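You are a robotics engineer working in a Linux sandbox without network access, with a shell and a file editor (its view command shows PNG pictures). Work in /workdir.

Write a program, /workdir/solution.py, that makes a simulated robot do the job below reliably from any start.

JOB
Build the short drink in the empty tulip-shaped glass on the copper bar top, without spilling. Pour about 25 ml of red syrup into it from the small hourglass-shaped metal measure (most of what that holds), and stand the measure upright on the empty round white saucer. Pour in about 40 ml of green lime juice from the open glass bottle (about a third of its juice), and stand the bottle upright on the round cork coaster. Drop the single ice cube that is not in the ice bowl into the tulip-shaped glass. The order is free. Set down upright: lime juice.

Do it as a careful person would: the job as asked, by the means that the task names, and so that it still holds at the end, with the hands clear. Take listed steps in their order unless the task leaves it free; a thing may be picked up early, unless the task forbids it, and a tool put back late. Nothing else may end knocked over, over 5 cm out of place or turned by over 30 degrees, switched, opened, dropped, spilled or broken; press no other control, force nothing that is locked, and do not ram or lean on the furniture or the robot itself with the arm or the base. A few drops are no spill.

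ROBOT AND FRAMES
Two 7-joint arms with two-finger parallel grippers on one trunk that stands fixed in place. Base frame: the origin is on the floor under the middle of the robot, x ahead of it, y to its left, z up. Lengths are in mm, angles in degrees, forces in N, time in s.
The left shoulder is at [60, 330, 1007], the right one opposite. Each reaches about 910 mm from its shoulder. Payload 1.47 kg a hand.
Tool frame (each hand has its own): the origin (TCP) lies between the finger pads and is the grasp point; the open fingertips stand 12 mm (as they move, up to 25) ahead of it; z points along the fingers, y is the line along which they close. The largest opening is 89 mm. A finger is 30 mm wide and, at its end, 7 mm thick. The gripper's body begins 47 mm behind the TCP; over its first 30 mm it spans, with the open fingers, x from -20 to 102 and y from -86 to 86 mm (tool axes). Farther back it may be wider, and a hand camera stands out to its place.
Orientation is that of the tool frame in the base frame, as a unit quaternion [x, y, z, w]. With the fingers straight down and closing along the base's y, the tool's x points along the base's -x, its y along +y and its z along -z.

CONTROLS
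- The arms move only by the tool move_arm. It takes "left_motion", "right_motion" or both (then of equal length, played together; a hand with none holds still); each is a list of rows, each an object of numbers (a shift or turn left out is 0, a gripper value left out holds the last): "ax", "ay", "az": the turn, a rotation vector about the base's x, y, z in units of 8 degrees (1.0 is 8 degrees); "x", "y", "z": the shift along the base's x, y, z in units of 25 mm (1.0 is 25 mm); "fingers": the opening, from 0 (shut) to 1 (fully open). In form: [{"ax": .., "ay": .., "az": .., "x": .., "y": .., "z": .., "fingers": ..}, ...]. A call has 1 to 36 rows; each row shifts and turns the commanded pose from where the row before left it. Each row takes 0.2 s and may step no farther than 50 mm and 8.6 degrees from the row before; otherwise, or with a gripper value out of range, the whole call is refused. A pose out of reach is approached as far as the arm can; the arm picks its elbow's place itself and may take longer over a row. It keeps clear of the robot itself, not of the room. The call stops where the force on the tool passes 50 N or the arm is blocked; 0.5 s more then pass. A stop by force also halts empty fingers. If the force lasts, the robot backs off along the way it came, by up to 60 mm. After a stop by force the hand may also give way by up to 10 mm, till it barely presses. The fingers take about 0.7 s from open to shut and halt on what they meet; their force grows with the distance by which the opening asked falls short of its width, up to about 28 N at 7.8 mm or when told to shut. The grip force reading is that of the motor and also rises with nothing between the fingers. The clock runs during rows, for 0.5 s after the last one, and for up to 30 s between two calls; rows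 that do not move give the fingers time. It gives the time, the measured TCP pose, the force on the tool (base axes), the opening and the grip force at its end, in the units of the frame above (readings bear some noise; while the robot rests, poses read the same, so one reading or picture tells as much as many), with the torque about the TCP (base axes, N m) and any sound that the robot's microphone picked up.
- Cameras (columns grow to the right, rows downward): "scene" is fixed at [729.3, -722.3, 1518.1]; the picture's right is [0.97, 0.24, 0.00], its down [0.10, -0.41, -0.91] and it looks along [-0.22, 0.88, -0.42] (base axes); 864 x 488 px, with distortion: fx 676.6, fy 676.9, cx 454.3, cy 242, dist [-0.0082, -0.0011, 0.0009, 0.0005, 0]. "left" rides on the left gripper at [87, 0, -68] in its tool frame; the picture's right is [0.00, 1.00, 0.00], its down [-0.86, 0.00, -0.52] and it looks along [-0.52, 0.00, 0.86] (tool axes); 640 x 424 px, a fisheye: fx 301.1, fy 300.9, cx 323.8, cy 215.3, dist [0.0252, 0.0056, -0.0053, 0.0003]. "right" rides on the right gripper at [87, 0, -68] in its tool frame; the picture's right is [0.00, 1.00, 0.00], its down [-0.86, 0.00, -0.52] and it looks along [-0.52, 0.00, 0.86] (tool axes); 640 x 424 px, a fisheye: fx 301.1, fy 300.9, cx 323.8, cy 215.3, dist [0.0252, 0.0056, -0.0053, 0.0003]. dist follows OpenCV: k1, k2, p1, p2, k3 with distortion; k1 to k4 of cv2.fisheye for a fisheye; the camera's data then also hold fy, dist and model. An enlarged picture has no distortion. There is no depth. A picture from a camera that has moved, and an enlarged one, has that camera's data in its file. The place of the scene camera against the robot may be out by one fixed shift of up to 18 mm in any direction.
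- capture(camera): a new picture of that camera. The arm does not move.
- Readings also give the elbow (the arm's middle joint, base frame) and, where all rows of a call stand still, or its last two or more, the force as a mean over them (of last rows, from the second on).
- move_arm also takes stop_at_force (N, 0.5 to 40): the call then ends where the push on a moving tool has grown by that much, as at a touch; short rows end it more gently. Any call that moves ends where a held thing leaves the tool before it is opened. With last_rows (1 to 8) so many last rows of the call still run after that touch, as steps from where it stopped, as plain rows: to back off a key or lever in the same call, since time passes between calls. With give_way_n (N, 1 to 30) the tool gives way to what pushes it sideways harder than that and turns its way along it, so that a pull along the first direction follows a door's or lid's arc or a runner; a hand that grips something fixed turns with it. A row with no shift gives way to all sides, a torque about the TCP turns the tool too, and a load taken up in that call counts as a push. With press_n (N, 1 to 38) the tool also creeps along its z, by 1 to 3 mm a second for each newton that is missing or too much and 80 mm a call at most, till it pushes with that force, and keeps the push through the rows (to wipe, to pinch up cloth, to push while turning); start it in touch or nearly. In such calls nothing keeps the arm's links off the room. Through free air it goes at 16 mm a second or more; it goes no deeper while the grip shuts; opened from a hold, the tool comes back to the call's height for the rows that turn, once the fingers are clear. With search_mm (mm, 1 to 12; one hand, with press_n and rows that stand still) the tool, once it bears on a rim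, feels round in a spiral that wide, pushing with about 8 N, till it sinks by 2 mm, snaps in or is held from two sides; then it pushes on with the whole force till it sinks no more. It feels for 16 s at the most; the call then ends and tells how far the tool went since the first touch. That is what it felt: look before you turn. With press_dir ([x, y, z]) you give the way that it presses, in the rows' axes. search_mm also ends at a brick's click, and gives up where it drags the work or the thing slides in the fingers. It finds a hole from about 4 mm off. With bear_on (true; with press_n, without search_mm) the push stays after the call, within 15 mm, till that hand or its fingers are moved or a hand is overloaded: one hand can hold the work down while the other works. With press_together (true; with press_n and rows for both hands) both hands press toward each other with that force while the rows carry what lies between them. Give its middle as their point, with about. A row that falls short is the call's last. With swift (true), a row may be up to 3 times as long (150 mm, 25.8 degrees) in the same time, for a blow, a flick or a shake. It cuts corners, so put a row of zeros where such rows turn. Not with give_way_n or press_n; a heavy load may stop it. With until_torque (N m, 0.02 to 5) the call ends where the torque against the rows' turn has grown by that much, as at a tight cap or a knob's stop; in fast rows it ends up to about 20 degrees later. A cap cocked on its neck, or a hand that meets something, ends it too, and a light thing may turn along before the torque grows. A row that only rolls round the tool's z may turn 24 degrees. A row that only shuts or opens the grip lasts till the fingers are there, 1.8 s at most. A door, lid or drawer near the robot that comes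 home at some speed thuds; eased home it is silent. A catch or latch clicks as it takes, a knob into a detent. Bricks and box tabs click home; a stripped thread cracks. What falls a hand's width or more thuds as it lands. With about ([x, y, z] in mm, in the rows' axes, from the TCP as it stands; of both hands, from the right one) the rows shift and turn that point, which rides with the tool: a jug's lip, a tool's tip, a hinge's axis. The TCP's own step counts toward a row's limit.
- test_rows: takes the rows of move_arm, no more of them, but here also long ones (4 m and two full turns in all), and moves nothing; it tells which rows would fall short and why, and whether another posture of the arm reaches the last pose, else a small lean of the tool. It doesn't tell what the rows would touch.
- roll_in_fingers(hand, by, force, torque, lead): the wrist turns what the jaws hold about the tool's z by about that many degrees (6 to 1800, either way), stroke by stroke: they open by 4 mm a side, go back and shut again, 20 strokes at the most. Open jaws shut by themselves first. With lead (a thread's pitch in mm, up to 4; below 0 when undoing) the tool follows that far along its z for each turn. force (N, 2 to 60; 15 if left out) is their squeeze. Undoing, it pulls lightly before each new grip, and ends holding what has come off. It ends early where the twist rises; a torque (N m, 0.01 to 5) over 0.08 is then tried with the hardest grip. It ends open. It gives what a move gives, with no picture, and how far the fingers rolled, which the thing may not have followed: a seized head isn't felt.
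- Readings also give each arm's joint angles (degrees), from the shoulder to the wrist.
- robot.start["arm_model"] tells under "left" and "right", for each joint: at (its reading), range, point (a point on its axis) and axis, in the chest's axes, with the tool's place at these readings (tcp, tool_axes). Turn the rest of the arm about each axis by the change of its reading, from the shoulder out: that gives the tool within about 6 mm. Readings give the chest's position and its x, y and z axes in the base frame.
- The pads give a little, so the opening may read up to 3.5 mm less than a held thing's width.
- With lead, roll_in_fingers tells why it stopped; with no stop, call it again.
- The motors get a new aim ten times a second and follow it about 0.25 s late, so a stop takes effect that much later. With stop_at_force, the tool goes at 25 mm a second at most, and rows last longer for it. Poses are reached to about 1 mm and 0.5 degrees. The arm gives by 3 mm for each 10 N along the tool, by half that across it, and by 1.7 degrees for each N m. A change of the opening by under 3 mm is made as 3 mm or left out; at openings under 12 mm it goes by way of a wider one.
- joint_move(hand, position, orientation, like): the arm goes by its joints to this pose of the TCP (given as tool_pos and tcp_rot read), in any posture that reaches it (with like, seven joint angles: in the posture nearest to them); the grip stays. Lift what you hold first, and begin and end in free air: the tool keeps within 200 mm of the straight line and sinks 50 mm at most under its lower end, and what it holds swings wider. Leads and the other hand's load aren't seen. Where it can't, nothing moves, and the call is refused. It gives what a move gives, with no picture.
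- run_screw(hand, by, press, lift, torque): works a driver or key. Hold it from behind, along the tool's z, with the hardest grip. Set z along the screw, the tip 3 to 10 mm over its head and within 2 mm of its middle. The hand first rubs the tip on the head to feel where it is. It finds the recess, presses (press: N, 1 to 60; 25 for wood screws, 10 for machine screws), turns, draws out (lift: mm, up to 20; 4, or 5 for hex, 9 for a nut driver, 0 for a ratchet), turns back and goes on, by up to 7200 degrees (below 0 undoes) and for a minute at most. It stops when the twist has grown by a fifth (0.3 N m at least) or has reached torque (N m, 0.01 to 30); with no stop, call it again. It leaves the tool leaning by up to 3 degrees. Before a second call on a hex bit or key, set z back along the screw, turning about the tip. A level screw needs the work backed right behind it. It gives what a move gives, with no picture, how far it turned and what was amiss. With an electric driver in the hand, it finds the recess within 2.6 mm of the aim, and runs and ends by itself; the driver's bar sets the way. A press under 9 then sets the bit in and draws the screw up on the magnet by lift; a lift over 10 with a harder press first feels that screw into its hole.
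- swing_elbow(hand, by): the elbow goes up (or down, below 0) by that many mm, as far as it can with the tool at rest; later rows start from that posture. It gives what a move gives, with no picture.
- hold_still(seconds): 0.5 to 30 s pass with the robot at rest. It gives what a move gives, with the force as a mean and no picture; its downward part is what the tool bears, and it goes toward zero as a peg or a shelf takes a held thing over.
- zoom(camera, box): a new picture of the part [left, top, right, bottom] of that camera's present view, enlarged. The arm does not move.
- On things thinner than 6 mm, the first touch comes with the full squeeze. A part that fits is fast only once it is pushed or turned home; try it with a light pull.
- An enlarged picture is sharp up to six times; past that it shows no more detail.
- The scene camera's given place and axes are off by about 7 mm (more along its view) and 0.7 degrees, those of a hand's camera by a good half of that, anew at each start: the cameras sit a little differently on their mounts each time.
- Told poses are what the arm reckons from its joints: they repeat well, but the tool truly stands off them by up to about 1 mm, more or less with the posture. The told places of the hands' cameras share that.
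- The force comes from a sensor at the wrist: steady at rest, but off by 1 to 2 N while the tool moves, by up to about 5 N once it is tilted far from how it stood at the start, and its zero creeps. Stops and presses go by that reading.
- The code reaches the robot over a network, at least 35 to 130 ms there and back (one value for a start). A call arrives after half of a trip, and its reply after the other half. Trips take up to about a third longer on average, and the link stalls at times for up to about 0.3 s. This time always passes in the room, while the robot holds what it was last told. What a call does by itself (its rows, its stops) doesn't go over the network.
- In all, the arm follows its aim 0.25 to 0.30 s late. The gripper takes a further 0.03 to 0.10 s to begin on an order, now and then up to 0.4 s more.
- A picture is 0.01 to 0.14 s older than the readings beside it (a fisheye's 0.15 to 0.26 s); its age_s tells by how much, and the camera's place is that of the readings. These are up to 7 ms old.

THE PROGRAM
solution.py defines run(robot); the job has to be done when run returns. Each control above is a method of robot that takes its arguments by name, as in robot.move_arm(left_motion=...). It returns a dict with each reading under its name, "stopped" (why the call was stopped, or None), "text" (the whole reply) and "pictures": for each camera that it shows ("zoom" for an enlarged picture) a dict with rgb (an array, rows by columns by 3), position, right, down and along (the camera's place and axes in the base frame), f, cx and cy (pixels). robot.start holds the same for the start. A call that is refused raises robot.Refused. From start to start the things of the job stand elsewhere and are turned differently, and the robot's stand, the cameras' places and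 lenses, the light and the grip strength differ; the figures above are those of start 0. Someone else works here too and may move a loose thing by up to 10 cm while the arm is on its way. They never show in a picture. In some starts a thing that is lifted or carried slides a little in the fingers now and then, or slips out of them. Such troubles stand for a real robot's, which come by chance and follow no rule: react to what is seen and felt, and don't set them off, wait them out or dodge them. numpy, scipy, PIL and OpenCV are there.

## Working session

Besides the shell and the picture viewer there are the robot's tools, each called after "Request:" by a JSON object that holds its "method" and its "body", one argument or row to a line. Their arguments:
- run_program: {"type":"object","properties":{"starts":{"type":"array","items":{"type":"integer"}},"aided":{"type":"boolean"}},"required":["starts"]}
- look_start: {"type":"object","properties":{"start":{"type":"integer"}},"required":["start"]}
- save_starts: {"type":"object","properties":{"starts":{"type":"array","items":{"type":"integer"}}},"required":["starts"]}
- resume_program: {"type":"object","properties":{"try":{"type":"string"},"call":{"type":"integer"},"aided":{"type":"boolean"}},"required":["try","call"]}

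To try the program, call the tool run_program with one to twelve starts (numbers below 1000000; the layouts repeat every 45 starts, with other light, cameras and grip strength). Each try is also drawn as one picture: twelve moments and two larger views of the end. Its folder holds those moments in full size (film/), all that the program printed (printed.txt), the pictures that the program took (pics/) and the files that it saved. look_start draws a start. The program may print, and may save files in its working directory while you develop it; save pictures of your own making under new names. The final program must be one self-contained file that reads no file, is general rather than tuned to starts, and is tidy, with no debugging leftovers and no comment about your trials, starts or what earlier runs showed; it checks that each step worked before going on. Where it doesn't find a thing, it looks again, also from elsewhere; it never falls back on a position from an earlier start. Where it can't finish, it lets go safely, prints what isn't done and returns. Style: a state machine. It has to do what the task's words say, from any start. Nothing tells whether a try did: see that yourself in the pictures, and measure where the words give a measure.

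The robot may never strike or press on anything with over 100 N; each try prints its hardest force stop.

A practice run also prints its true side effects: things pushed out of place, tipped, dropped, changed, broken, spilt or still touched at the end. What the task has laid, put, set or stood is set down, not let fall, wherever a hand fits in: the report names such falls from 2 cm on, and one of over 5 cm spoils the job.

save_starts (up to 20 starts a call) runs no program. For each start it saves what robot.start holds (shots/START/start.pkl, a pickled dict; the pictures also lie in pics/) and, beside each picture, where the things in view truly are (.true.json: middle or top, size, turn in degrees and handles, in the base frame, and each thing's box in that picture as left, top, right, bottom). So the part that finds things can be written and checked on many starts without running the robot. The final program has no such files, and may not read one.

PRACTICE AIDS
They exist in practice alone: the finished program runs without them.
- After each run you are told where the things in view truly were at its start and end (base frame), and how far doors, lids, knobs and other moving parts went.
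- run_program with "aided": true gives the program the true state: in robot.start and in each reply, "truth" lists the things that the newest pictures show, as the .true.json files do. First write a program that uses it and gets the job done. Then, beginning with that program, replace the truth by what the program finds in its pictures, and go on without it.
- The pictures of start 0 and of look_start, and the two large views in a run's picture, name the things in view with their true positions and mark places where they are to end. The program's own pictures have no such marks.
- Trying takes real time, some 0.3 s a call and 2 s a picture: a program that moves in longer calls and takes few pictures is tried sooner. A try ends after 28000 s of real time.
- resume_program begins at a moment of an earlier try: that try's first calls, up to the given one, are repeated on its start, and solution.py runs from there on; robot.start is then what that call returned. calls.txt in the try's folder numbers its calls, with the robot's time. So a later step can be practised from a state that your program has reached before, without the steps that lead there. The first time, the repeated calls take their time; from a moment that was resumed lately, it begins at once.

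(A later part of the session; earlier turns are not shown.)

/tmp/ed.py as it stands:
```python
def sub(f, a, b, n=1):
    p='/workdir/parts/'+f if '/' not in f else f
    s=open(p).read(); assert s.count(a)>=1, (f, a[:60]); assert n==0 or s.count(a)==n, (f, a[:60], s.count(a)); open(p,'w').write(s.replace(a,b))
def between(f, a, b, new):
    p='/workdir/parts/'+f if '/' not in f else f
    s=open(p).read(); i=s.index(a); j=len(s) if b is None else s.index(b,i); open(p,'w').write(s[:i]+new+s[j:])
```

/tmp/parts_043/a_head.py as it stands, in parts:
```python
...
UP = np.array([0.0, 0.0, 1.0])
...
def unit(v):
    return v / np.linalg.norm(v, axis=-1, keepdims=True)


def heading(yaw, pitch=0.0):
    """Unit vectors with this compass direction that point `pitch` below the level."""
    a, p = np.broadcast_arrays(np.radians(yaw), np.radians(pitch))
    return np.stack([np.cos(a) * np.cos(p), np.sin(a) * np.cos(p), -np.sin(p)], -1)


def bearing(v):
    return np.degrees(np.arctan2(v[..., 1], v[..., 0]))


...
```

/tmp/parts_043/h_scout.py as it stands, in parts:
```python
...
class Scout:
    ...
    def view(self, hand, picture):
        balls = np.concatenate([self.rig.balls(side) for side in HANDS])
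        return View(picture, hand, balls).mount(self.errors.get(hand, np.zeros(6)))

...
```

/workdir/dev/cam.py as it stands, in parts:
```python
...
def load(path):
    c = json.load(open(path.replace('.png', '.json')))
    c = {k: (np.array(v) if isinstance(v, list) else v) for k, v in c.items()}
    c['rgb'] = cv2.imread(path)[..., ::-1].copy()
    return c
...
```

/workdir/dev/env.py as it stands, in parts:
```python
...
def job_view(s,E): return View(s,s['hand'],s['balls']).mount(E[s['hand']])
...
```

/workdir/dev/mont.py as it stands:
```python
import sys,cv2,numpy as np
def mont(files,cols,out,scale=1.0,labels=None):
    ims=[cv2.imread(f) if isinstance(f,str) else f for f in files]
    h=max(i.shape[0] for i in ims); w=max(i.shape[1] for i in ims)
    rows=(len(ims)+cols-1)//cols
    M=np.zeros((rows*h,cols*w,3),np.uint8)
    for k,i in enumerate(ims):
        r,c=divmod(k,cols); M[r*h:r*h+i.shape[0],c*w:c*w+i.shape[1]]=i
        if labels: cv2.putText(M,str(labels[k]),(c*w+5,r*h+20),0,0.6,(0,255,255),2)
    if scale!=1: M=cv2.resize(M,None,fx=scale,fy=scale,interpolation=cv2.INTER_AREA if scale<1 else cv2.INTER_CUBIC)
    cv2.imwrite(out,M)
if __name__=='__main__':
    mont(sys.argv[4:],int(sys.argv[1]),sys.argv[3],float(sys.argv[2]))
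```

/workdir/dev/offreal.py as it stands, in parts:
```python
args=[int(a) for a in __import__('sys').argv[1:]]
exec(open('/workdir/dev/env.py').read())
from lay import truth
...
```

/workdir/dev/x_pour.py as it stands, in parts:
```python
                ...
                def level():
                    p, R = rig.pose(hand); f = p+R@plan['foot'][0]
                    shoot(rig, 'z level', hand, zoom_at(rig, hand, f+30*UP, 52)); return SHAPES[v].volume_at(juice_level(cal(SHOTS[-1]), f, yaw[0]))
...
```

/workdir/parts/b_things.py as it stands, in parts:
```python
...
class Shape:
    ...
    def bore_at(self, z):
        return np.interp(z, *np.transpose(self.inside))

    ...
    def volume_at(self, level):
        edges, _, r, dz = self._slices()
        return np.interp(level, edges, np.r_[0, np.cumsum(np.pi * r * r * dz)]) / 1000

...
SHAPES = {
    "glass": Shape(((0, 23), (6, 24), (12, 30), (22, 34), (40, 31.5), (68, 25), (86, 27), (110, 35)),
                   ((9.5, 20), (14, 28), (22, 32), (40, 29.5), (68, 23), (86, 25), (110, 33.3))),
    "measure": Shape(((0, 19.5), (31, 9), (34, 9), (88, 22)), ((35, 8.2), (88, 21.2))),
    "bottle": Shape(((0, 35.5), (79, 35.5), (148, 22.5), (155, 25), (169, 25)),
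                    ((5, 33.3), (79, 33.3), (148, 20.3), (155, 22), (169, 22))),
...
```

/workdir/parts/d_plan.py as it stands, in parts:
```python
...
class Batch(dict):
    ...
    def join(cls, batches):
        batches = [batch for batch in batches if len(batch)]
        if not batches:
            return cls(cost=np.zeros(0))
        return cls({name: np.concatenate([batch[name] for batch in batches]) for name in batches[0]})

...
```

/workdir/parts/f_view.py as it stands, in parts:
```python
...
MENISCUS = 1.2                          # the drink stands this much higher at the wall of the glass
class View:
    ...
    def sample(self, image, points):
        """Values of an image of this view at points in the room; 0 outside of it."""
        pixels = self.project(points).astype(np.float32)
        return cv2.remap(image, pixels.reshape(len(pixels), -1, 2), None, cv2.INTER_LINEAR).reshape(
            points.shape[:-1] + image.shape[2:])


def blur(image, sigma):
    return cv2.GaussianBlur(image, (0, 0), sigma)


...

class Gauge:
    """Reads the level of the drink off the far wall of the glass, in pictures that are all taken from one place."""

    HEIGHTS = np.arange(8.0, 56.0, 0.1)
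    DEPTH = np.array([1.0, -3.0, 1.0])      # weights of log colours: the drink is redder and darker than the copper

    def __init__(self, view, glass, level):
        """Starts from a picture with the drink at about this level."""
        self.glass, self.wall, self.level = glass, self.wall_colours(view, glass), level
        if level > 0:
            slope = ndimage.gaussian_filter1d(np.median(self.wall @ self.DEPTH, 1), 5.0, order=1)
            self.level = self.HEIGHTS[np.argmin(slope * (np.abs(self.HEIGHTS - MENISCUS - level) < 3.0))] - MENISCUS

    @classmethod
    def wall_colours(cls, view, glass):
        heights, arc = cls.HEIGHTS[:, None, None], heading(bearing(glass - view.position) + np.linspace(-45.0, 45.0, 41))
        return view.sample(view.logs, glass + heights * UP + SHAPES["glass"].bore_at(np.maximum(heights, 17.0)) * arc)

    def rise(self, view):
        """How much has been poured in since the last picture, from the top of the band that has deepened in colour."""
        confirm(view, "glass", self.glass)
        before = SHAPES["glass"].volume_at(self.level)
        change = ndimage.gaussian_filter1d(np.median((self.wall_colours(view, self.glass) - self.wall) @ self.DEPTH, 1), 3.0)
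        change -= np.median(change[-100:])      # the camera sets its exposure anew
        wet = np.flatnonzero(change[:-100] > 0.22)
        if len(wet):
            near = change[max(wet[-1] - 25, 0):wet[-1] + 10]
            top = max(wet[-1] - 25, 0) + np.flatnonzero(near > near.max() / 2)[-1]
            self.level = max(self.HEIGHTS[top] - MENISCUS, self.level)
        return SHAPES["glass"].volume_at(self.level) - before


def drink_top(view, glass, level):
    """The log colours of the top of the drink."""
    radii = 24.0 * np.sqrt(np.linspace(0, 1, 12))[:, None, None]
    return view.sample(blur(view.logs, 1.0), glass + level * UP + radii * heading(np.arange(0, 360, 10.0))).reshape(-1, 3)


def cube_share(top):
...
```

View /workdir/view/a.png

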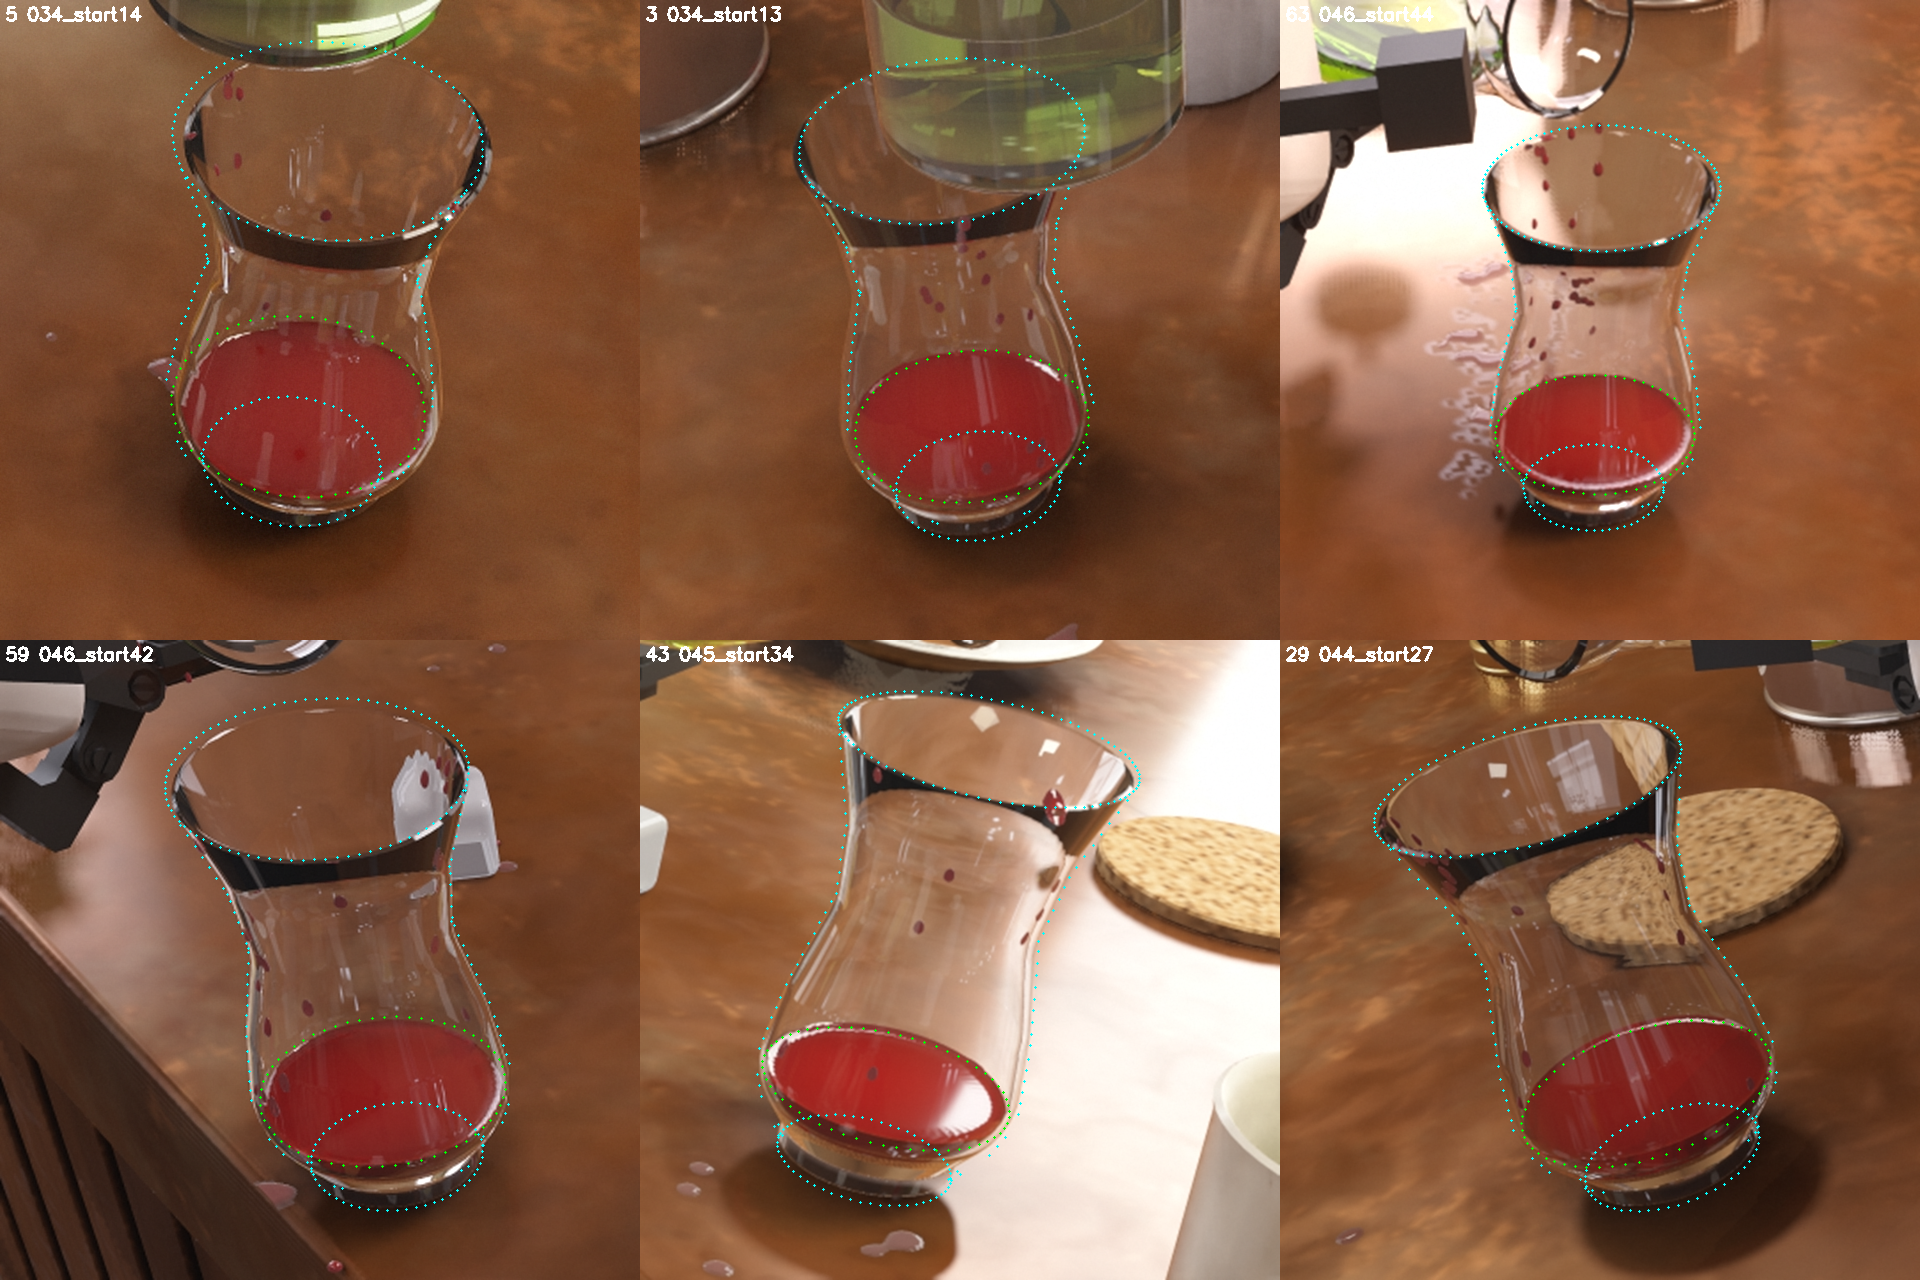

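```bash
cd /workdir && export OMP_NUM_THREADS=1 OPENBLAS_NUM_THREADS=1 && cat > /tmp/gx2.py <<'E'
exec(open('/workdir/dev/env.py').read())
W=pickle.load(open('/tmp/walls.pkl','rb')); H=np.arange(6,60,0.1); A=np.arange(-90,270,2.0)
tiles=[]
for k in [k for k,w in enumerate(W) if w['name']=='bottle'][3:]:
    U=W[k]['U'].astype(np.float32); eye=W[k]['eye']
    P=H[:,None,None]*UP+SHAPES['glass'].bore_at(np.maximum(H,17))[:,None,None]*heading(bearing(-eye)+A)
    X=P+(eye-P)*((110-P[...,2:])/(eye[2]-P[...,2:])); off=np.hypot(X[...,0],X[...,1])
    c=(U[int(sys.argv[1])]-U[0]); c-=np.median(c[-140:,20:70].reshape(-1,3),0); c=np.abs(c).max(-1)
    im=cv2.applyColorMap(np.clip(c*700,0,255).astype(np.uint8),cv2.COLORMAP_TURBO)[...,::-1]
    im=cv2.resize(np.ascontiguousarray(im[::-1][:-60,5:85]),(320,240),interpolation=cv2.INTER_LINEAR); o=cv2.resize(off[::-1][:-60,5:85],(320,240))
    for r in (33,48): im[np.abs(o-r)<0.15]=255
    for h in (20,30,40,50): im[int((60-h)*5),::12]=255
    cv2.putText(im,'%d'%k,(3,14),0,0.45,(255,255,255),1); tiles.append(im[...,::-1])
mont(tiles,6,'/workdir/view/a.png')
E
python3 /tmp/gx2.py -2
```

```text
(no output)
```

View /workdir/view/a.png

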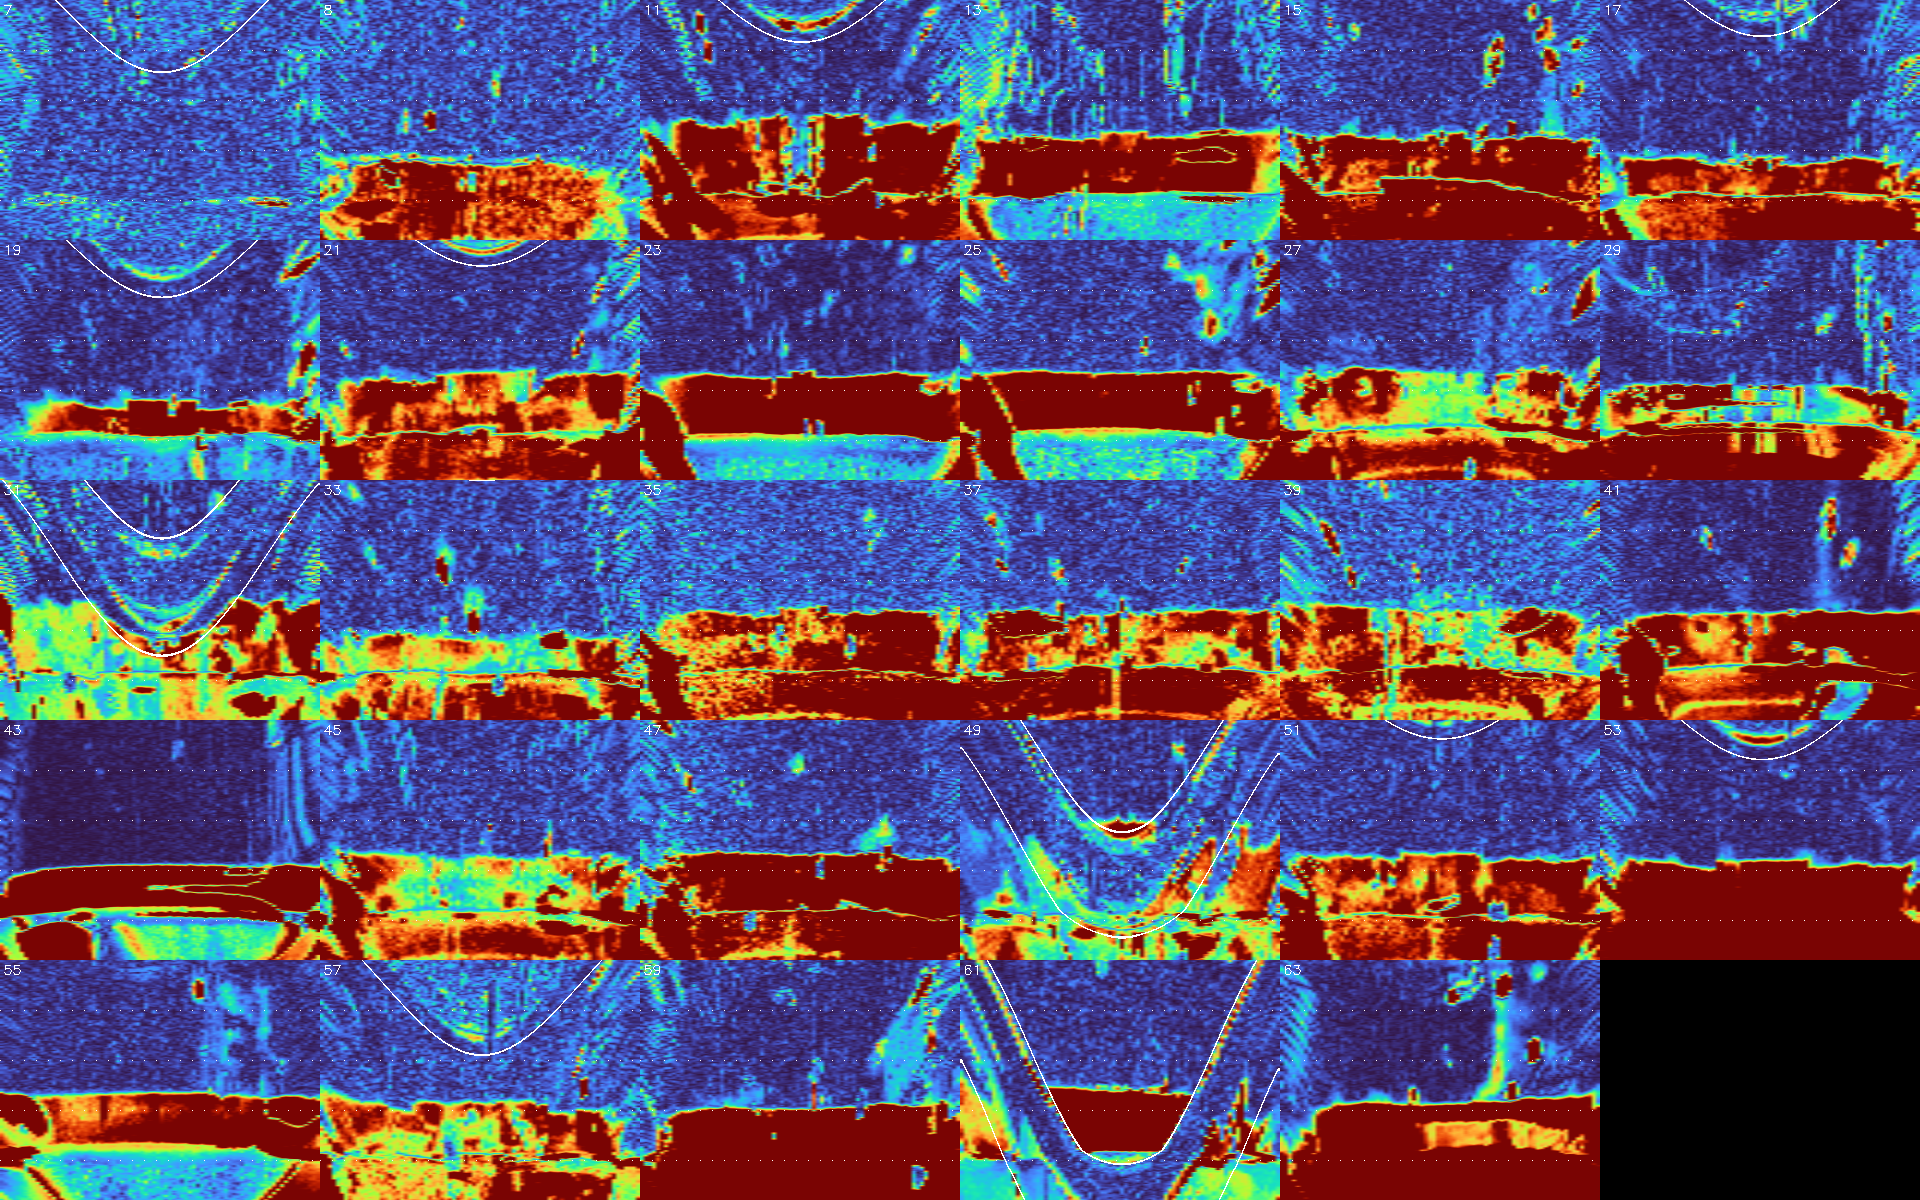

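```bash
cd /workdir && export OMP_NUM_THREADS=1 OPENBLAS_NUM_THREADS=1 && cat > /tmp/e1.py <<'E'
exec(open('/tmp/ed.py').read())
between('f_view.py','class Gauge:','def drink_top','''class Gauge:
    """Reads the level of the drink off the far wall of the glass, in pictures that are all taken from one place."""

    HEIGHTS = np.arange(8.0, 56.0, 0.1)
    DEPTH = np.array([1.0, -3.0, 1.0])      # weights of log colours: the drink is redder and darker than the copper

    def __init__(self, view, glass, level):
        """Starts from a picture with the drink at about this level."""
        shape, heights = SHAPES["glass"], self.HEIGHTS[:, None, None]
        arc = heading(bearing(glass - view.position) + np.linspace(-60.0, 60.0, 61))
        self.glass, self.wall = glass, glass + heights * UP + shape.bore_at(np.maximum(heights, 17.0)) * arc
        rays = view.position - self.wall
        at_rim = np.linalg.norm((self.wall - glass + rays * (shape.height - heights) / rays[..., 2:])[..., :2], axis=-1)
        self.in_sight = (at_rim < shape.rim - 2.0) | (at_rim > shape.rim + 12.0)     # not behind the near part of the rim
        self.first = self.colours(view)
        self.level = level and self.edge(self.first @ self.DEPTH, level + MENISCUS, 3.0) - MENISCUS

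    def colours(self, view):
        return view.sample(blur(view.logs, 1.2), self.wall)

    def edge(self, values, near, reach):
        """The height, near this one, at which values on the wall fall most steeply."""
        slopes = np.maximum(ndimage.gaussian_filter1d(values, 5.0, axis=0, order=1), -0.06)
        return self.HEIGHTS[np.argmin(np.where(np.abs(self.HEIGHTS - near) < reach, (slopes * self.in_sight).sum(1), np.inf))]

    def rise(self, view):
        """How much has been poured in since the last picture, from the top of the band that has changed in colour."""
        confirm(view, "glass", self.glass)
        before, change = SHAPES["glass"].volume_at(self.level), self.colours(view) - self.first
        change -= np.median(change[-100:][self.in_sight[-100:]], 0)     # the camera sets its exposure anew
        change = np.maximum(np.abs(change).max(-1), np.abs(change @ self.DEPTH) / 2.0)
        votes = (np.minimum(change / 0.1 - 1, 1) * self.in_sight).mean(1) * (self.HEIGHTS > self.level + MENISCUS)
        if np.cumsum(votes).max() > 3.0:
            self.level = max(self.edge(change, self.HEIGHTS[np.argmax(np.cumsum(votes))], 1.5) - MENISCUS, self.level)
        return SHAPES["glass"].volume_at(self.level) - before


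''')
E
python3 /tmp/e1.py; cat > /tmp/gt.py <<'E'
exec(open('/workdir/dev/env.py').read())
D=pickle.load(open('/tmp/gauge.pkl','rb')); lv={}
confirm=lambda *a,**k:None
out={'measure':[],'bottle':[]}
for k,d in enumerate(D):
    V=[job_view(s,d['E']) for s in d['shots']]; el=np.degrees(np.arcsin(unit(V[0].position-d['foot']-30*UP)[2]))
    g=Gauge(V[0],d['foot'],0.0 if d['name']=='measure' else lv.get(d['run'],20.5)); l0=g.level
    r=[g.rise(v) for v in V[1:]]; lv[d['run']]=g.level
    out[d['name']].append('%2d %s e%.0f %.1f '%(k,d['run'],el,l0)+' '.join('%4.1f'%x for x in r[-6:])+' =%.0f'%sum(r) if d['name']=='bottle' else 'e%.0f:%.0f'%(el,sum(r)))
print('\n'.join(out['bottle'])); print(' '.join(sorted(out['measure'])))
E
python3 /tmp/gt.py
```

```text
 1 032_start14 e47 18.8  0.0 10.4  2.8  2.2  0.6  9.7 =37
 3 034_start13 e39 20.9  0.0  4.4 18.1 15.5 =38
 5 034_start14 e46 17.0  0.0 15.8 15.4  5.5  2.4 =39
 7 036_start18 e43 18.7  0.0  0.0 20.5 =21
 8 036_start18 e35 26.3  0.0  0.0  0.0  0.0 13.4 =13
11 036_start22 e41 19.7  0.0  6.2 17.6 13.2  9.6  8.2 =55
13 036_start23 e38 20.2  0.0  0.0 20.4 13.6  9.9 =44
15 043_start14 e37 19.9  0.0  0.0 17.6 16.7 10.2 =45
17 043_start19 e40 19.8  0.0  4.9 16.4 16.6 =38
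19 043_start20 e42 19.9  0.0  6.5 13.3 17.8 =38
21 043_start21 e40 20.2  0.0  8.5  9.1 18.5  6.4 =43
23 043_start22 e37 19.8  0.0  0.0 21.0 14.2  7.0 =42
25 043_start24 e32 20.8  0.0  0.0 20.1 14.7  8.1 =43
27 044_start26 e33 20.9  0.0 11.7 14.2 10.1  6.7 =43
29 044_start27 e30 20.1  0.0 19.8  9.8 14.4 =44
31 044_start29 e49 20.0  0.0  0.0 19.2 15.8  9.3  6.5 =51
33 044_start35 e38 20.0  0.0  5.9 17.3 14.4 =38
35 045_start28 e37 20.5  0.0  5.7 16.9 13.5  6.1 =42
37 045_start30 e36 21.4  0.0  5.4 18.0  9.8  6.7 =40
39 045_start31 e33 21.0  0.0 10.2 12.1 14.3  3.8 =40
41 045_start33 e30 21.4  0.0  7.3 15.2 10.2  6.4 =39
43 045_start34 e25 21.4  0.0  3.8 20.8 12.1 =37
45 046_start32 e36 20.4  0.0  0.0 22.6 11.4  3.8 =38
47 046_start36 e34 20.2  0.0 13.6  8.4 13.6  7.3 =43
49 046_start37 e52 19.4  0.0  4.2 18.3  0.0 34.9 16.0 =73
51 046_start38 e39 19.6  0.0  5.5 14.2 16.1  4.1 =40
53 046_start39 e41 19.6  0.0  3.6 21.7  6.1 11.2 =43
55 046_start40 e27 21.6  0.0  0.0 25.5  6.2  8.4 =40
57 046_start41 e44 19.2  0.0  0.0 17.2 16.3 10.9 =44
59 046_start42 e35 19.4  0.0  5.5 14.6  9.8 13.6 =43
61 046_start43 e57 20.6  0.0 11.4 16.0  8.0  6.1 =42
63 046_start44 e36 20.3  0.0  7.3 15.0  7.0 17.0 =46
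e26:27 e28:26 e28:28 e29:26 e30:23 e30:28 e31:29 e33:27 e33:27 e34:27 e34:27 e34:27 e35:26 e37:25 e37:26 e38:25 e38:25 e38:27 e39:23 e40:24 e40:25 e41:23 e41:24 e42:25 e43:24 e44:23 e47:22 e48:23 e49:20 e50:21 e51:21 e57:26
```

```bash
cd /workdir && cat dev/x_from.py; cat parts/d_plan.py
```

```text
def MAKE(robot):
    d = '/workdir/runs/' + FROM[0]; n = FROM[1]; start = int(FROM[0].split('start')[1]); NCALL[0] = n
    robot.start = {**pickle.load(open(f'/workdir/shots/{start}/start.pkl', 'rb')), **robot.hold_still(seconds=0.5), 'pictures': pickle.load(open(f'/workdir/shots/{start}/start.pkl', 'rb'))['pictures']}
    job = Job(robot)
    try: s = pickle.loads(pickle.load(open(d + '/snaps.pkl', 'rb'))[n])
    except FileNotFoundError:
        things, yaw, (_, to_pour, to_stand) = pickle.load(open(d + f'/plan{n}.pkl', 'rb'))
        s = dict(state='plan', heights=np.load(d + f'/heights{n}.npy'), room=(things, yaw), errors=pickle.load(open(d + '/shots.pkl', 'rb'))[1],
                 rests={h: job.rig.joints(h) for h in HANDS}, job=dict(to_pour=to_pour, to_stand=to_stand), moves=[], hold=None)
    HEIGHTS[0] = s['heights']; vars(job).update(s['job']); job.scout.errors, job.scout.rests = s['errors'], s['rests']
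    job.room = s['room'] and Room(Room.field_of(s['heights'].astype(np.float32)), *s['room'])
    job.moves = [Move(*m[:4], Batch(m[4])) for m in s['moves']]
    if s['hold']:
        job.hold = Hold.__new__(Hold); vars(job.hold).update({k: Batch(v) if k in ('plan', 'hint') and v else v for k, v in s['hold'].items()}, rig=job.rig, scout=job.scout, room=job.room)
    first = [State[s['state'].upper()]]; survey = job.survey
    job.survey = lambda: first.pop() if first else survey()
    return job
# ---------------------------------------------------------------- planning

LIP_GAP = 9.0           # room kept between the rim of the glass and what is above it
HOVER = 25.0            # height over the support at which carrying starts and ends
MOVE_COST, POUR_COST = 8.0, 2.0
SHARES = np.linspace(0, 1, 9)[:, None, None]


class Batch(dict):
    """Candidate plans: equally long arrays by name, with the posture "q" and the "cost" so far."""

    def __len__(self):
        return len(self["cost"])

    @classmethod
    def join(cls, batches):
        batches = [batch for batch in batches if len(batch)]
        if not batches:
            return cls(cost=np.zeros(0))
        return cls({name: np.concatenate([batch[name] for batch in batches]) for name in batches[0]})

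    def take(self, index):
        return Batch({name: values[index] for name, values in self.items()})

    def best(self, count=1):
        return self.take(np.argsort(self["cost"])[:count])

    def draw(self, count, rng):
        """So many candidates drawn from these, the cheap ones more often."""
        weights = np.exp((self["cost"].min() - self["cost"]) / 1.5)
        return self.take(rng.choice(len(self), count, p=weights / weights.sum()))


def pose_path(keys, counts):
    """Tool paths through key poses (place, orientation), with so many steps from each to the next."""
    places, rots = [], []
    for (p0, r0), (p1, r1), count in zip(keys, keys[1:], counts):
        s = np.linspace(0, 1, count + 1)[1:, None]
        places.append(p0[:, None] + s * (p1 - p0)[:, None])
        rots.append(turn(s * turn_between(r0, r1)[:, None]) @ r0[:, None])
    return np.concatenate(places, 1), np.concatenate(rots, 1)


def upright_pose(plans, foot, yaw):
    """The tool pose that has the held vessel upright with its foot there."""
    rot = tool_axes(yaw, plans["pitch"])
    return foot - apply(rot, plans["foot"]), rot


def held_points(plans, name, spacing=30.0):
    """Points on the held thing, and as far under it as it may sink, in the tool frame."""
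    skin = SHAPES[name].skin(spacing, 8)
    return plans["foot"][:, None] + np.r_[skin, skin[:9] - TASKS[name].sag * UP] @ tool_axes(0.0, plans["pitch"])


def carry_keys(plans, name):
    """Key poses of a carry: the start, over the start, half way, over the end, the end."""
    feet, yaws = np.moveaxis(plans[name + "_feet"], 1, 0), plans[name + "_yaws"].T
    return [upright_pose(plans, foot, yaw) for foot, yaw in zip(feet, yaws)]


def pour_poses(plans, vessel, glass, tilts):
    """Tool poses that tip the vessel about its lip, which stays as low over the glass as it can."""
    shape = SHAPES[vessel]
    upright = tool_axes(plans["pour_yaw"], plans["pitch"])
    toward = heading(plans["pour_yaw"] + plans["pour_side"])
    lip = plans["foot"] + apply(np.swapaxes(upright, 1, 2), shape.height * UP + shape.rim * toward)
    (hand, radii), skin = hand_balls(plans["width"]), held_points(plans, vessel, 14.0)
    points = np.concatenate([hand, skin], 1) - lip[:, None]
    radii = np.r_[radii, np.zeros(skin.shape[1])] + LIP_GAP
    grid = np.arange(0.0, 106.0, 7.0)

    def tipped(angles):
        return turn(np.asarray(angles)[:, None] * np.cross(UP, toward)[:, None]) @ upright[:, None]

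    def short(angles):
        return np.interp(angles, *np.transpose(POURS[vessel].lip_path))[:, None] * toward[:, None]

    spots = points[:, None] @ np.swapaxes(tipped(grid), 2, 3) - short(grid)[:, :, None]
    beside = np.maximum(np.hypot(spots[..., 0], spots[..., 1]) - SHAPES["glass"].rim, 0)
    over = np.where(beside < radii, np.sqrt(np.maximum(radii ** 2 - beside ** 2, 0)) - spots[..., 2], 0).max(-1)
    over = np.maximum(over, -spots[..., hand.shape[1]:, 2].min(-1) - 30.0)
    over = np.maximum.accumulate(over[:, ::-1], 1)[:, ::-1]
    weights = np.array([np.interp(tilts, grid, row) for row in np.eye(len(grid))])
    lips = glass + SHAPES["glass"].height * UP - short(tilts) + (over @ weights)[..., None] * UP
    rots = tipped(tilts)
    return lips - apply(rots, lip[:, None]), rots


class Planner:
    """Tries many ways to do a step with one arm and keeps those that get through."""

    def __init__(self, arm, room, effort=1.0, hint=None):
        self.arm, self.rng, self.room, self.effort, self.hint = arm, arm.rng, room, effort, hint

    def count(self, usual):
        return int(usual * self.effort)

    def choose(self, plans, name, drawn, scatter=0.0):
        """Records drawn choices; a third of the candidates stay near the choice of an earlier plan."""
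        if self.hint is not None and name in self.hint:
            near = len(drawn) // 3
            noise = self.rng.normal(0, 1, drawn[:near].shape).T * np.linspace(0, 1, near)
            drawn[:near] = self.hint[name][0] + noise.T * scatter
        plans[name] = drawn
        return drawn

    def postures(self, plans, place, rot, room, q=None):
        """Gives each candidate a free posture for its tool pose, near q if given; drops those without one."""
        near = np.linalg.norm(place - 247.0 * rot[:, :, 2] - self.arm.shoulder, axis=1) < 730.0
        plans = plans.take(near)
        if not len(plans):
            return plans
        seeds = None if q is None else np.tile(q, (len(plans), 1))
        plans["q"], found = self.arm.solve(place[near], rot[near], seeds)
        plans = plans.take(found)
        return plans.take(room.spare(self.arm, plans["q"], plans["opening"]) > 0)

    def trace(self, q, places, rots, opening, room, load):
        """The postures at the ends of tool paths, and the cost of each path: infinite if it is barred."""
        alive, q = np.arange(len(q)), q.copy()
        spare, strain = np.full(len(q), np.inf), np.zeros(len(q))
        for i in range(0, places.shape[1], 3):
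            if not len(alive):
                break
            postures, effort = self.arm.follow(q[alive], places[alive, i:i + 3], rots[alive, i:i + 3])
            free = room.spare(self.arm, postures, opening[alive, None], None if load is None else load[alive, None])
            q[alive], strain[alive] = postures[:, -1], np.maximum(strain[alive], effort)
            spare[alive] = np.minimum(spare[alive], free.min(1))
            alive = alive[(spare[alive] > 0) & (strain[alive] < 1)]
        cost = np.full(len(q), np.inf)
        cost[alive] = 3.0 * np.exp(-spare[alive] / 10.0) + 2.0 * strain[alive] ** 2
        return q, cost

    def along(self, plans, places, rots, opening, room, load=None, keep=None):
        """Moves the candidates along their tool paths; drops those that do not get through.

        With `keep`, so many of the best are tried again with the elbow a little off to either side.
        """
        q, cost = self.trace(plans["q"], places, rots, opening, room, load)
        kept = np.argsort(plans["cost"] + cost)[:np.isfinite(cost).sum()][:keep]
        if keep and len(kept):
            for by in (-3.0, 3.0):
                twin, again = self.trace(self.arm.swung(plans["q"][kept], by), places[kept], rots[kept], opening[kept],
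                                         room, None if load is None else load[kept])
                drift = np.linalg.norm(twin - q[kept], axis=1)
                cost[kept] += np.where(np.isfinite(again), 3.0 * np.clip(drift - 0.1, 0, 0.6), 2.5)
        return Batch(plans, q=q, cost=plans["cost"] + cost).take(kept)

    def hand_gaps(self, plans, name, opening, yaw, way):
        """The least room that the hand leaves a thing, whose foot is at the origin, along straight ways."""
        place, rot = upright_pose(plans, np.zeros(3), yaw)
        hand, radii = hand_balls(opening)
        spots = place[:, None] + hand @ np.swapaxes(rot, 1, 2) + way[..., None, :]
        return (SHAPES[name].distance(np.zeros(3), spots, hollow=name == "glass") - radii).min((0, 2)) - 3.0

    def hand_fits(self, place, rot, opening, room):
        """Which of these tool poses leave the hand room and are not plainly out of reach."""
        hand, radii = hand_balls(opening)
        fits = (room.distance(place[:, None] + hand @ np.swapaxes(rot, 1, 2)) - radii).min(1) > 4.0
        return fits & (np.linalg.norm(place - 247.0 * rot[:, :, 2] - self.arm.shoulder, axis=1) < 724.0)

    def grasps(self, name, for_task):
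        """Ways to take hold of a thing and to lift it."""
        return Batch.join([self.grasps_with(name, grip) for grip in TASKS[name].grips if grip.suits or not for_task])

    def grasps_with(self, name, grip):
        count, foot, room = self.count(8000), self.room.things[name], self.room.without(name)
        lowest, pitch, ahead, opening, slope = (self.rng.uniform(*span, count) for span in
                                                (grip.lowest, grip.pitch, grip.ahead, grip.opening, (0, 90)))
        up = tool_axes(0.0, pitch)[:, 2]
        height = lowest + np.minimum(15.0 / (up[:, 0] + 1e-6), (fingertip(grip.width) - ahead) / (1e-6 - up[:, 2]))
        yaw = bearing(foot - self.arm.shoulder) + self.rng.uniform(-1, 1, count) * (105.0 + 0.8 * pitch)
        if name == "cube":
            yaw = self.room.cube_yaw + 90.0 * np.round((yaw - self.room.cube_yaw) / 90.0)
            slope = np.maximum(slope, 50.0)
        plans = Batch(cost=(ahead - grip.ahead[0]) / 12.0 + grip.cost, pitch=pitch, opening=opening,
                      width=np.full(count, grip.width), foot=ahead[:, None] * UP - height[:, None] * up, grasp_yaw=yaw,
                      way_in=-(70.0 + 0.3 * slope)[:, None] * heading(yaw, slope))
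        gap = self.hand_gaps(plans, name, opening, yaw, SHARES * plans["way_in"])
        plans["cost"] += 1.5 * np.exp(-gap / 3.0)
        plans = plans.take((gap > 0) & self.hand_fits(*upright_pose(plans, foot, yaw), opening, room))
        if not len(plans):
            return plans
        plans = plans.draw(min(self.count(2000), 10 * len(plans)), self.rng)
        plans = self.postures(plans, *upright_pose(plans, foot, plans["grasp_yaw"]), room)
        if not len(plans):
            return plans
        plans["grasp_q"] = plans["q"]
        place, rot = upright_pose(plans, foot, plans["grasp_yaw"])
        path = pose_path([(place, rot), (place + plans["way_in"], rot)], [6])
        plans = self.along(plans, *path, plans["opening"], room, keep=600)
        plans["ready_q"], plans["q"] = plans["q"], plans["grasp_q"]
        plans["cost"] += self.arm.cramp(plans["ready_q"])
        return self.lifts(plans.take(self.arm.cramp(plans["ready_q"]) < 2.0), name)

    def approaches(self, plans, name, q):
        """Checks a planned grasp, and the lift after it, from the posture that the arm really has."""
        place, rot = upright_pose(plans, self.room.things[name], plans["grasp_yaw"])
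        path = pose_path([(place + plans["way_in"], rot), (place, rot)], [6])
        plans = Batch(plans, q=np.tile(q, (len(plans), 1)), cost=np.zeros(len(plans)))
        return self.lifts(self.along(plans, *path, plans["opening"], self.room.without(name)), name)

    def lifts(self, plans, name):
        plans["at"], plans["yaw"] = np.tile(self.room.things[name] + HOVER * UP, (len(plans), 1)), plans["grasp_yaw"]
        place, rot = upright_pose(plans, plans["at"], plans["yaw"])
        return self.along(plans, place[:, None], rot[:, None], plans["width"], self.room.without(name))

    def carry(self, plans, step, name, end, end_yaw):
        """Adds a way to carry the thing upright: up, across and down to the foot place `end`."""
        count, start, start_yaw = len(plans), plans["at"], plans["yaw"]
        level = self.choose(plans, step + "_level", self.rng.choice([0.0, 135.0, 195.0, 230.0], count), 15.0)
        pulls = self.choose(plans, step + "_pulls", self.rng.choice([0.0, 0.0, 0.0, 30.0, 70.0, 140.0], (count, 2)), 10.0)
        veers = self.choose(plans, step + "_veers", self.rng.normal(0, 25, (count, 2)), 8.0)
        ends = np.stack([start, end], 1)
        vias = ends + pulls[..., None] * heading(bearing(self.arm.shoulder - ends) + veers)
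        vias[..., 2] = np.maximum(level + TABLE, ends[..., 2].max(1))[:, None]
        plans[step + "_feet"] = np.stack([start, vias[:, 0], vias.mean(1), vias[:, 1], end], 1)
        plans[step + "_yaws"] = start_yaw[:, None] + (end_yaw - start_yaw)[:, None] * [0.0, 0.0, 0.5, 1.0, 1.0]
        plans["at"], plans["yaw"] = end, end_yaw
        plans["cost"] += np.abs(pulls).sum(1) / 500.0 + np.abs(end_yaw - start_yaw) / 200.0 + level / 1000.0
        return self.along(plans, *pose_path(carry_keys(plans, step), [6, 9, 9, 6]), plans["width"],
                          self.room.without(name), held_points(plans, name), keep=100)

    def pours(self, plans, name):
        """Adds ways to bring the held vessel to the glass, tip it and right it again."""
        if not len(plans):
            return plans
        count, glass = self.count(900), self.room.things["glass"]
        plans = plans.draw(count, self.rng)
        yaw = self.choose(plans, "pour_yaw", bearing(glass - self.arm.shoulder) + self.rng.uniform(-80, 80, count), 8.0)
        plans["pour_yaw"] = plans["yaw"] + wrap(yaw - plans["yaw"])
        sides = POURS[name].sides
        plans["cost"] += [sides[side] for side in self.choose(plans, "pour_side", self.rng.choice(list(sides), count))]
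        place, rot = pour_poses(plans, name, glass, [0.0, POURS[name].most_tilt])
        plans["pour_at"] = place[:, 0] + apply(rot[:, 0], plans["foot"])
        plans = plans.take(self.hand_fits(place[:, 1], rot[:, 1], plans["width"], self.room.without(name, "glass")))
        if not len(plans):
            return plans
        return self.tips(self.carry(plans, "pour", name, plans["pour_at"], plans["pour_yaw"]), name)

    def tips(self, plans, name):
        if not len(plans):
            return plans
        plans["pour_q"] = plans["q"]
        path = pour_poses(plans, name, self.room.things["glass"], np.linspace(0, POURS[name].most_tilt, 13)[1:])
        plans = self.along(plans, *path, plans["width"], self.room.without(name, "glass"), held_points(plans, name), keep=100)
        plans["q"] = plans["pour_q"]
        return plans

    def set_downs(self, plans, name, spot=None):
        """Adds ways to carry the thing to its stand, or else to a spot, and to draw the hand back there."""
        if not len(plans):
            return plans
        count, task = self.count(1500), TASKS[name]
        plans = plans.draw(count, self.rng)
        middle = self.room.things[task.stand] if spot is None else spot
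        outward = bearing(middle - self.arm.shoulder)
        swing = self.rng.uniform(-1, 1, count) * self.rng.choice([12.0, 40.0, 110.0], count)
        yaw = plans["yaw"] + wrap(self.choose(plans, "stand_yaw", outward + swing, 6.0) - plans["yaw"])
        slope = np.clip(self.choose(plans, "out_slope", self.rng.uniform(0, 90, count), 8.0), 0, 90)
        short = self.choose(plans, "short", self.rng.choice([0.0, task.stand_slack], count)) * (spot is None)
        height = self.rng.uniform(*task.stand_heights, count) * (spot is None)
        plans["stand_yaw"], plans["stand_at"] = yaw, middle - short[:, None] * heading(outward) + height[:, None] * UP
        if name == "cube" and spot is None:
            plans["way_out"], plans["release"] = np.tile(60.0 * UP, (count, 1)), plans["width"] + 8.0
            gap = self.hand_gaps(plans, task.stand, plans["release"], yaw, height[:, None] * UP + SHARES * plans["way_out"])
            plans["cost"] += (height - task.stand_heights[0]) / 8.0
        else:
            plans["way_out"], plans["release"] = -(70.0 + 0.3 * slope)[:, None] * heading(yaw, slope), plans["opening"]
            gap = self.hand_gaps(plans, name, plans["release"], yaw, SHARES * plans["way_out"])
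        plans["cost"] += short / 5.0 + 1.5 * np.exp(-gap / 3.0)
        room = self.room.without(name, task.stand) if spot is None else self.room.without(name)
        plans = plans.take((gap > 0) & self.hand_fits(*upright_pose(plans, plans["stand_at"], yaw), plans["release"], room))
        if not len(plans):
            return plans
        over = plans["stand_at"].copy()
        top = middle[2] + SHAPES[task.stand].height * (spot is None)
        over[:, 2] = np.maximum(over[:, 2] + HOVER, top + max(task.sag + 6.0, 16.0))
        plans = self.carry(plans, "stand", name, over, plans["stand_yaw"])
        if not len(plans):
            return plans
        place, rot = upright_pose(plans, plans["stand_at"], plans["stand_yaw"])
        path = pose_path([(place + HOVER * UP, rot), (place, rot), (place + plans["way_out"], rot)], [2, 4])
        return self.along(plans, *path, plans["release"], room, keep=40)


def parking_spots(room, count):
    """Free spots on the bar top, well apart, where a thing can be stood for a while."""
    places = np.array(list(room.things.values()))
    low, high = places.min(0), places.max(0)
    grid = on_table(np.stack(np.meshgrid(np.arange(low[0], min(high[0], 790.0), 10.0),
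                                         np.arange(low[1] - 40.0, high[1] + 40.0, 10.0)), -1).reshape(-1, 2))
    fixed = room.without(*TASKS)
    free = np.min([fixed.distance(grid + height * UP) for height in (4.0, 18.0, 80.0)], 0)
    merit = np.minimum(fixed.distance(grid + 70.0 * UP), 105.0) - np.abs(grid[:, 0] - 560.0) / 10.0
    merit[free < 55.0] = -np.inf
    spots = []
    while len(spots) < count and np.isfinite(merit.max()):
        spots.append(grid[np.argmax(merit)])
        merit[np.linalg.norm(grid - spots[-1], axis=1) < 90.0] = -np.inf
    return spots


@dataclass
class Move:
    """One hold of a thing: taken up, perhaps poured from, and let go at its stand or at a spot."""
    name: str
    pours: bool
    spot: np.ndarray = None
    hand: str = None
    plan: Batch = None


def plan_moves(arms, room, parked, to_pour, to_stand, effort=1.0, budget=120):
    """The cheapest series of moves that does what is left (lazy best-first search); None if there is none.

    The pours keep their order and the cube comes last: only the red of the syrup shows the level well.
    """
    spots, known, order = parking_spots(room, 6), {}, itertools.count()

    def work_out(move, places):
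        options = []
        for hand in HANDS:
            planner = Planner(arms[hand], replace(room, things=places, other=parked[OTHER[hand]]), effort)
            key = (hand, move.name, move.pours, *(tuple(foot) for foot in places.values()))
            if key not in known:
                known[key] = planner.grasps(move.name, move.pours)
                known[key] = planner.pours(known[key], move.name) if move.pours else known[key]
            plans = planner.set_downs(known[key], move.name, move.spot)
            if len(plans):
                options.append((plans["cost"].min(), hand, plans.best()))
        cost, move.hand, move.plan = min(options, default=(None, None, None))
        return cost

    def estimate(paid, pours, stands):
        return paid + 1.5 * (MOVE_COST * len(stands) + POUR_COST * len(pours))

    for name in to_stand:
        alone = room.without(*(other for other in TASKS if other != name))
        if not any(len(Planner(arms[hand], alone, effort).grasps(name, False)) for hand in HANDS):
            return None
    queue = [(0.0, next(order), 0.0, [], room.things, list(to_pour), set(to_stand))]
    while queue and len(known) < budget:
        _, _, paid, moves, places, pours, stands = heapq.heappop(queue)
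        if moves and moves[-1].plan is None:
            move = moves[-1]
            cost = work_out(move, places)
            if cost is not None:
                places = {**places, move.name: move.plan["stand_at"][0]}
                pours = pours[move.pours:]
                stands = stands - {move.name} if move.spot is None else stands
                paid += cost + MOVE_COST - 4.0
                heapq.heappush(queue, (estimate(paid, pours, stands), next(order), paid, moves, places, pours, stands))
            continue
        if not stands:
            return moves
        for name in (name for name in TASKS if name in stands):
            held = sum(move.name == name for move in moves)
            others = [foot for other, foot in places.items() if other != name]
            free = [spot for spot in spots if held < 2 and np.linalg.norm(spot - others, axis=1).min() > 110.0]
            due, waits = name in pours[:1], name in pours[1:] or (name == "cube" and pours)
            options = [] if waits else [(0.0, Move(name, due))]
            for rank, spot in enumerate(free):
                options += [(MOVE_COST + rank + (not pour), Move(name, pour, spot)) for pour in {False, due}]
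            for extra, move in options:
                heapq.heappush(queue, (estimate(paid, pours, stands) + extra, next(order), paid,
                                       moves + [move], places, pours, stands))
    return None
```

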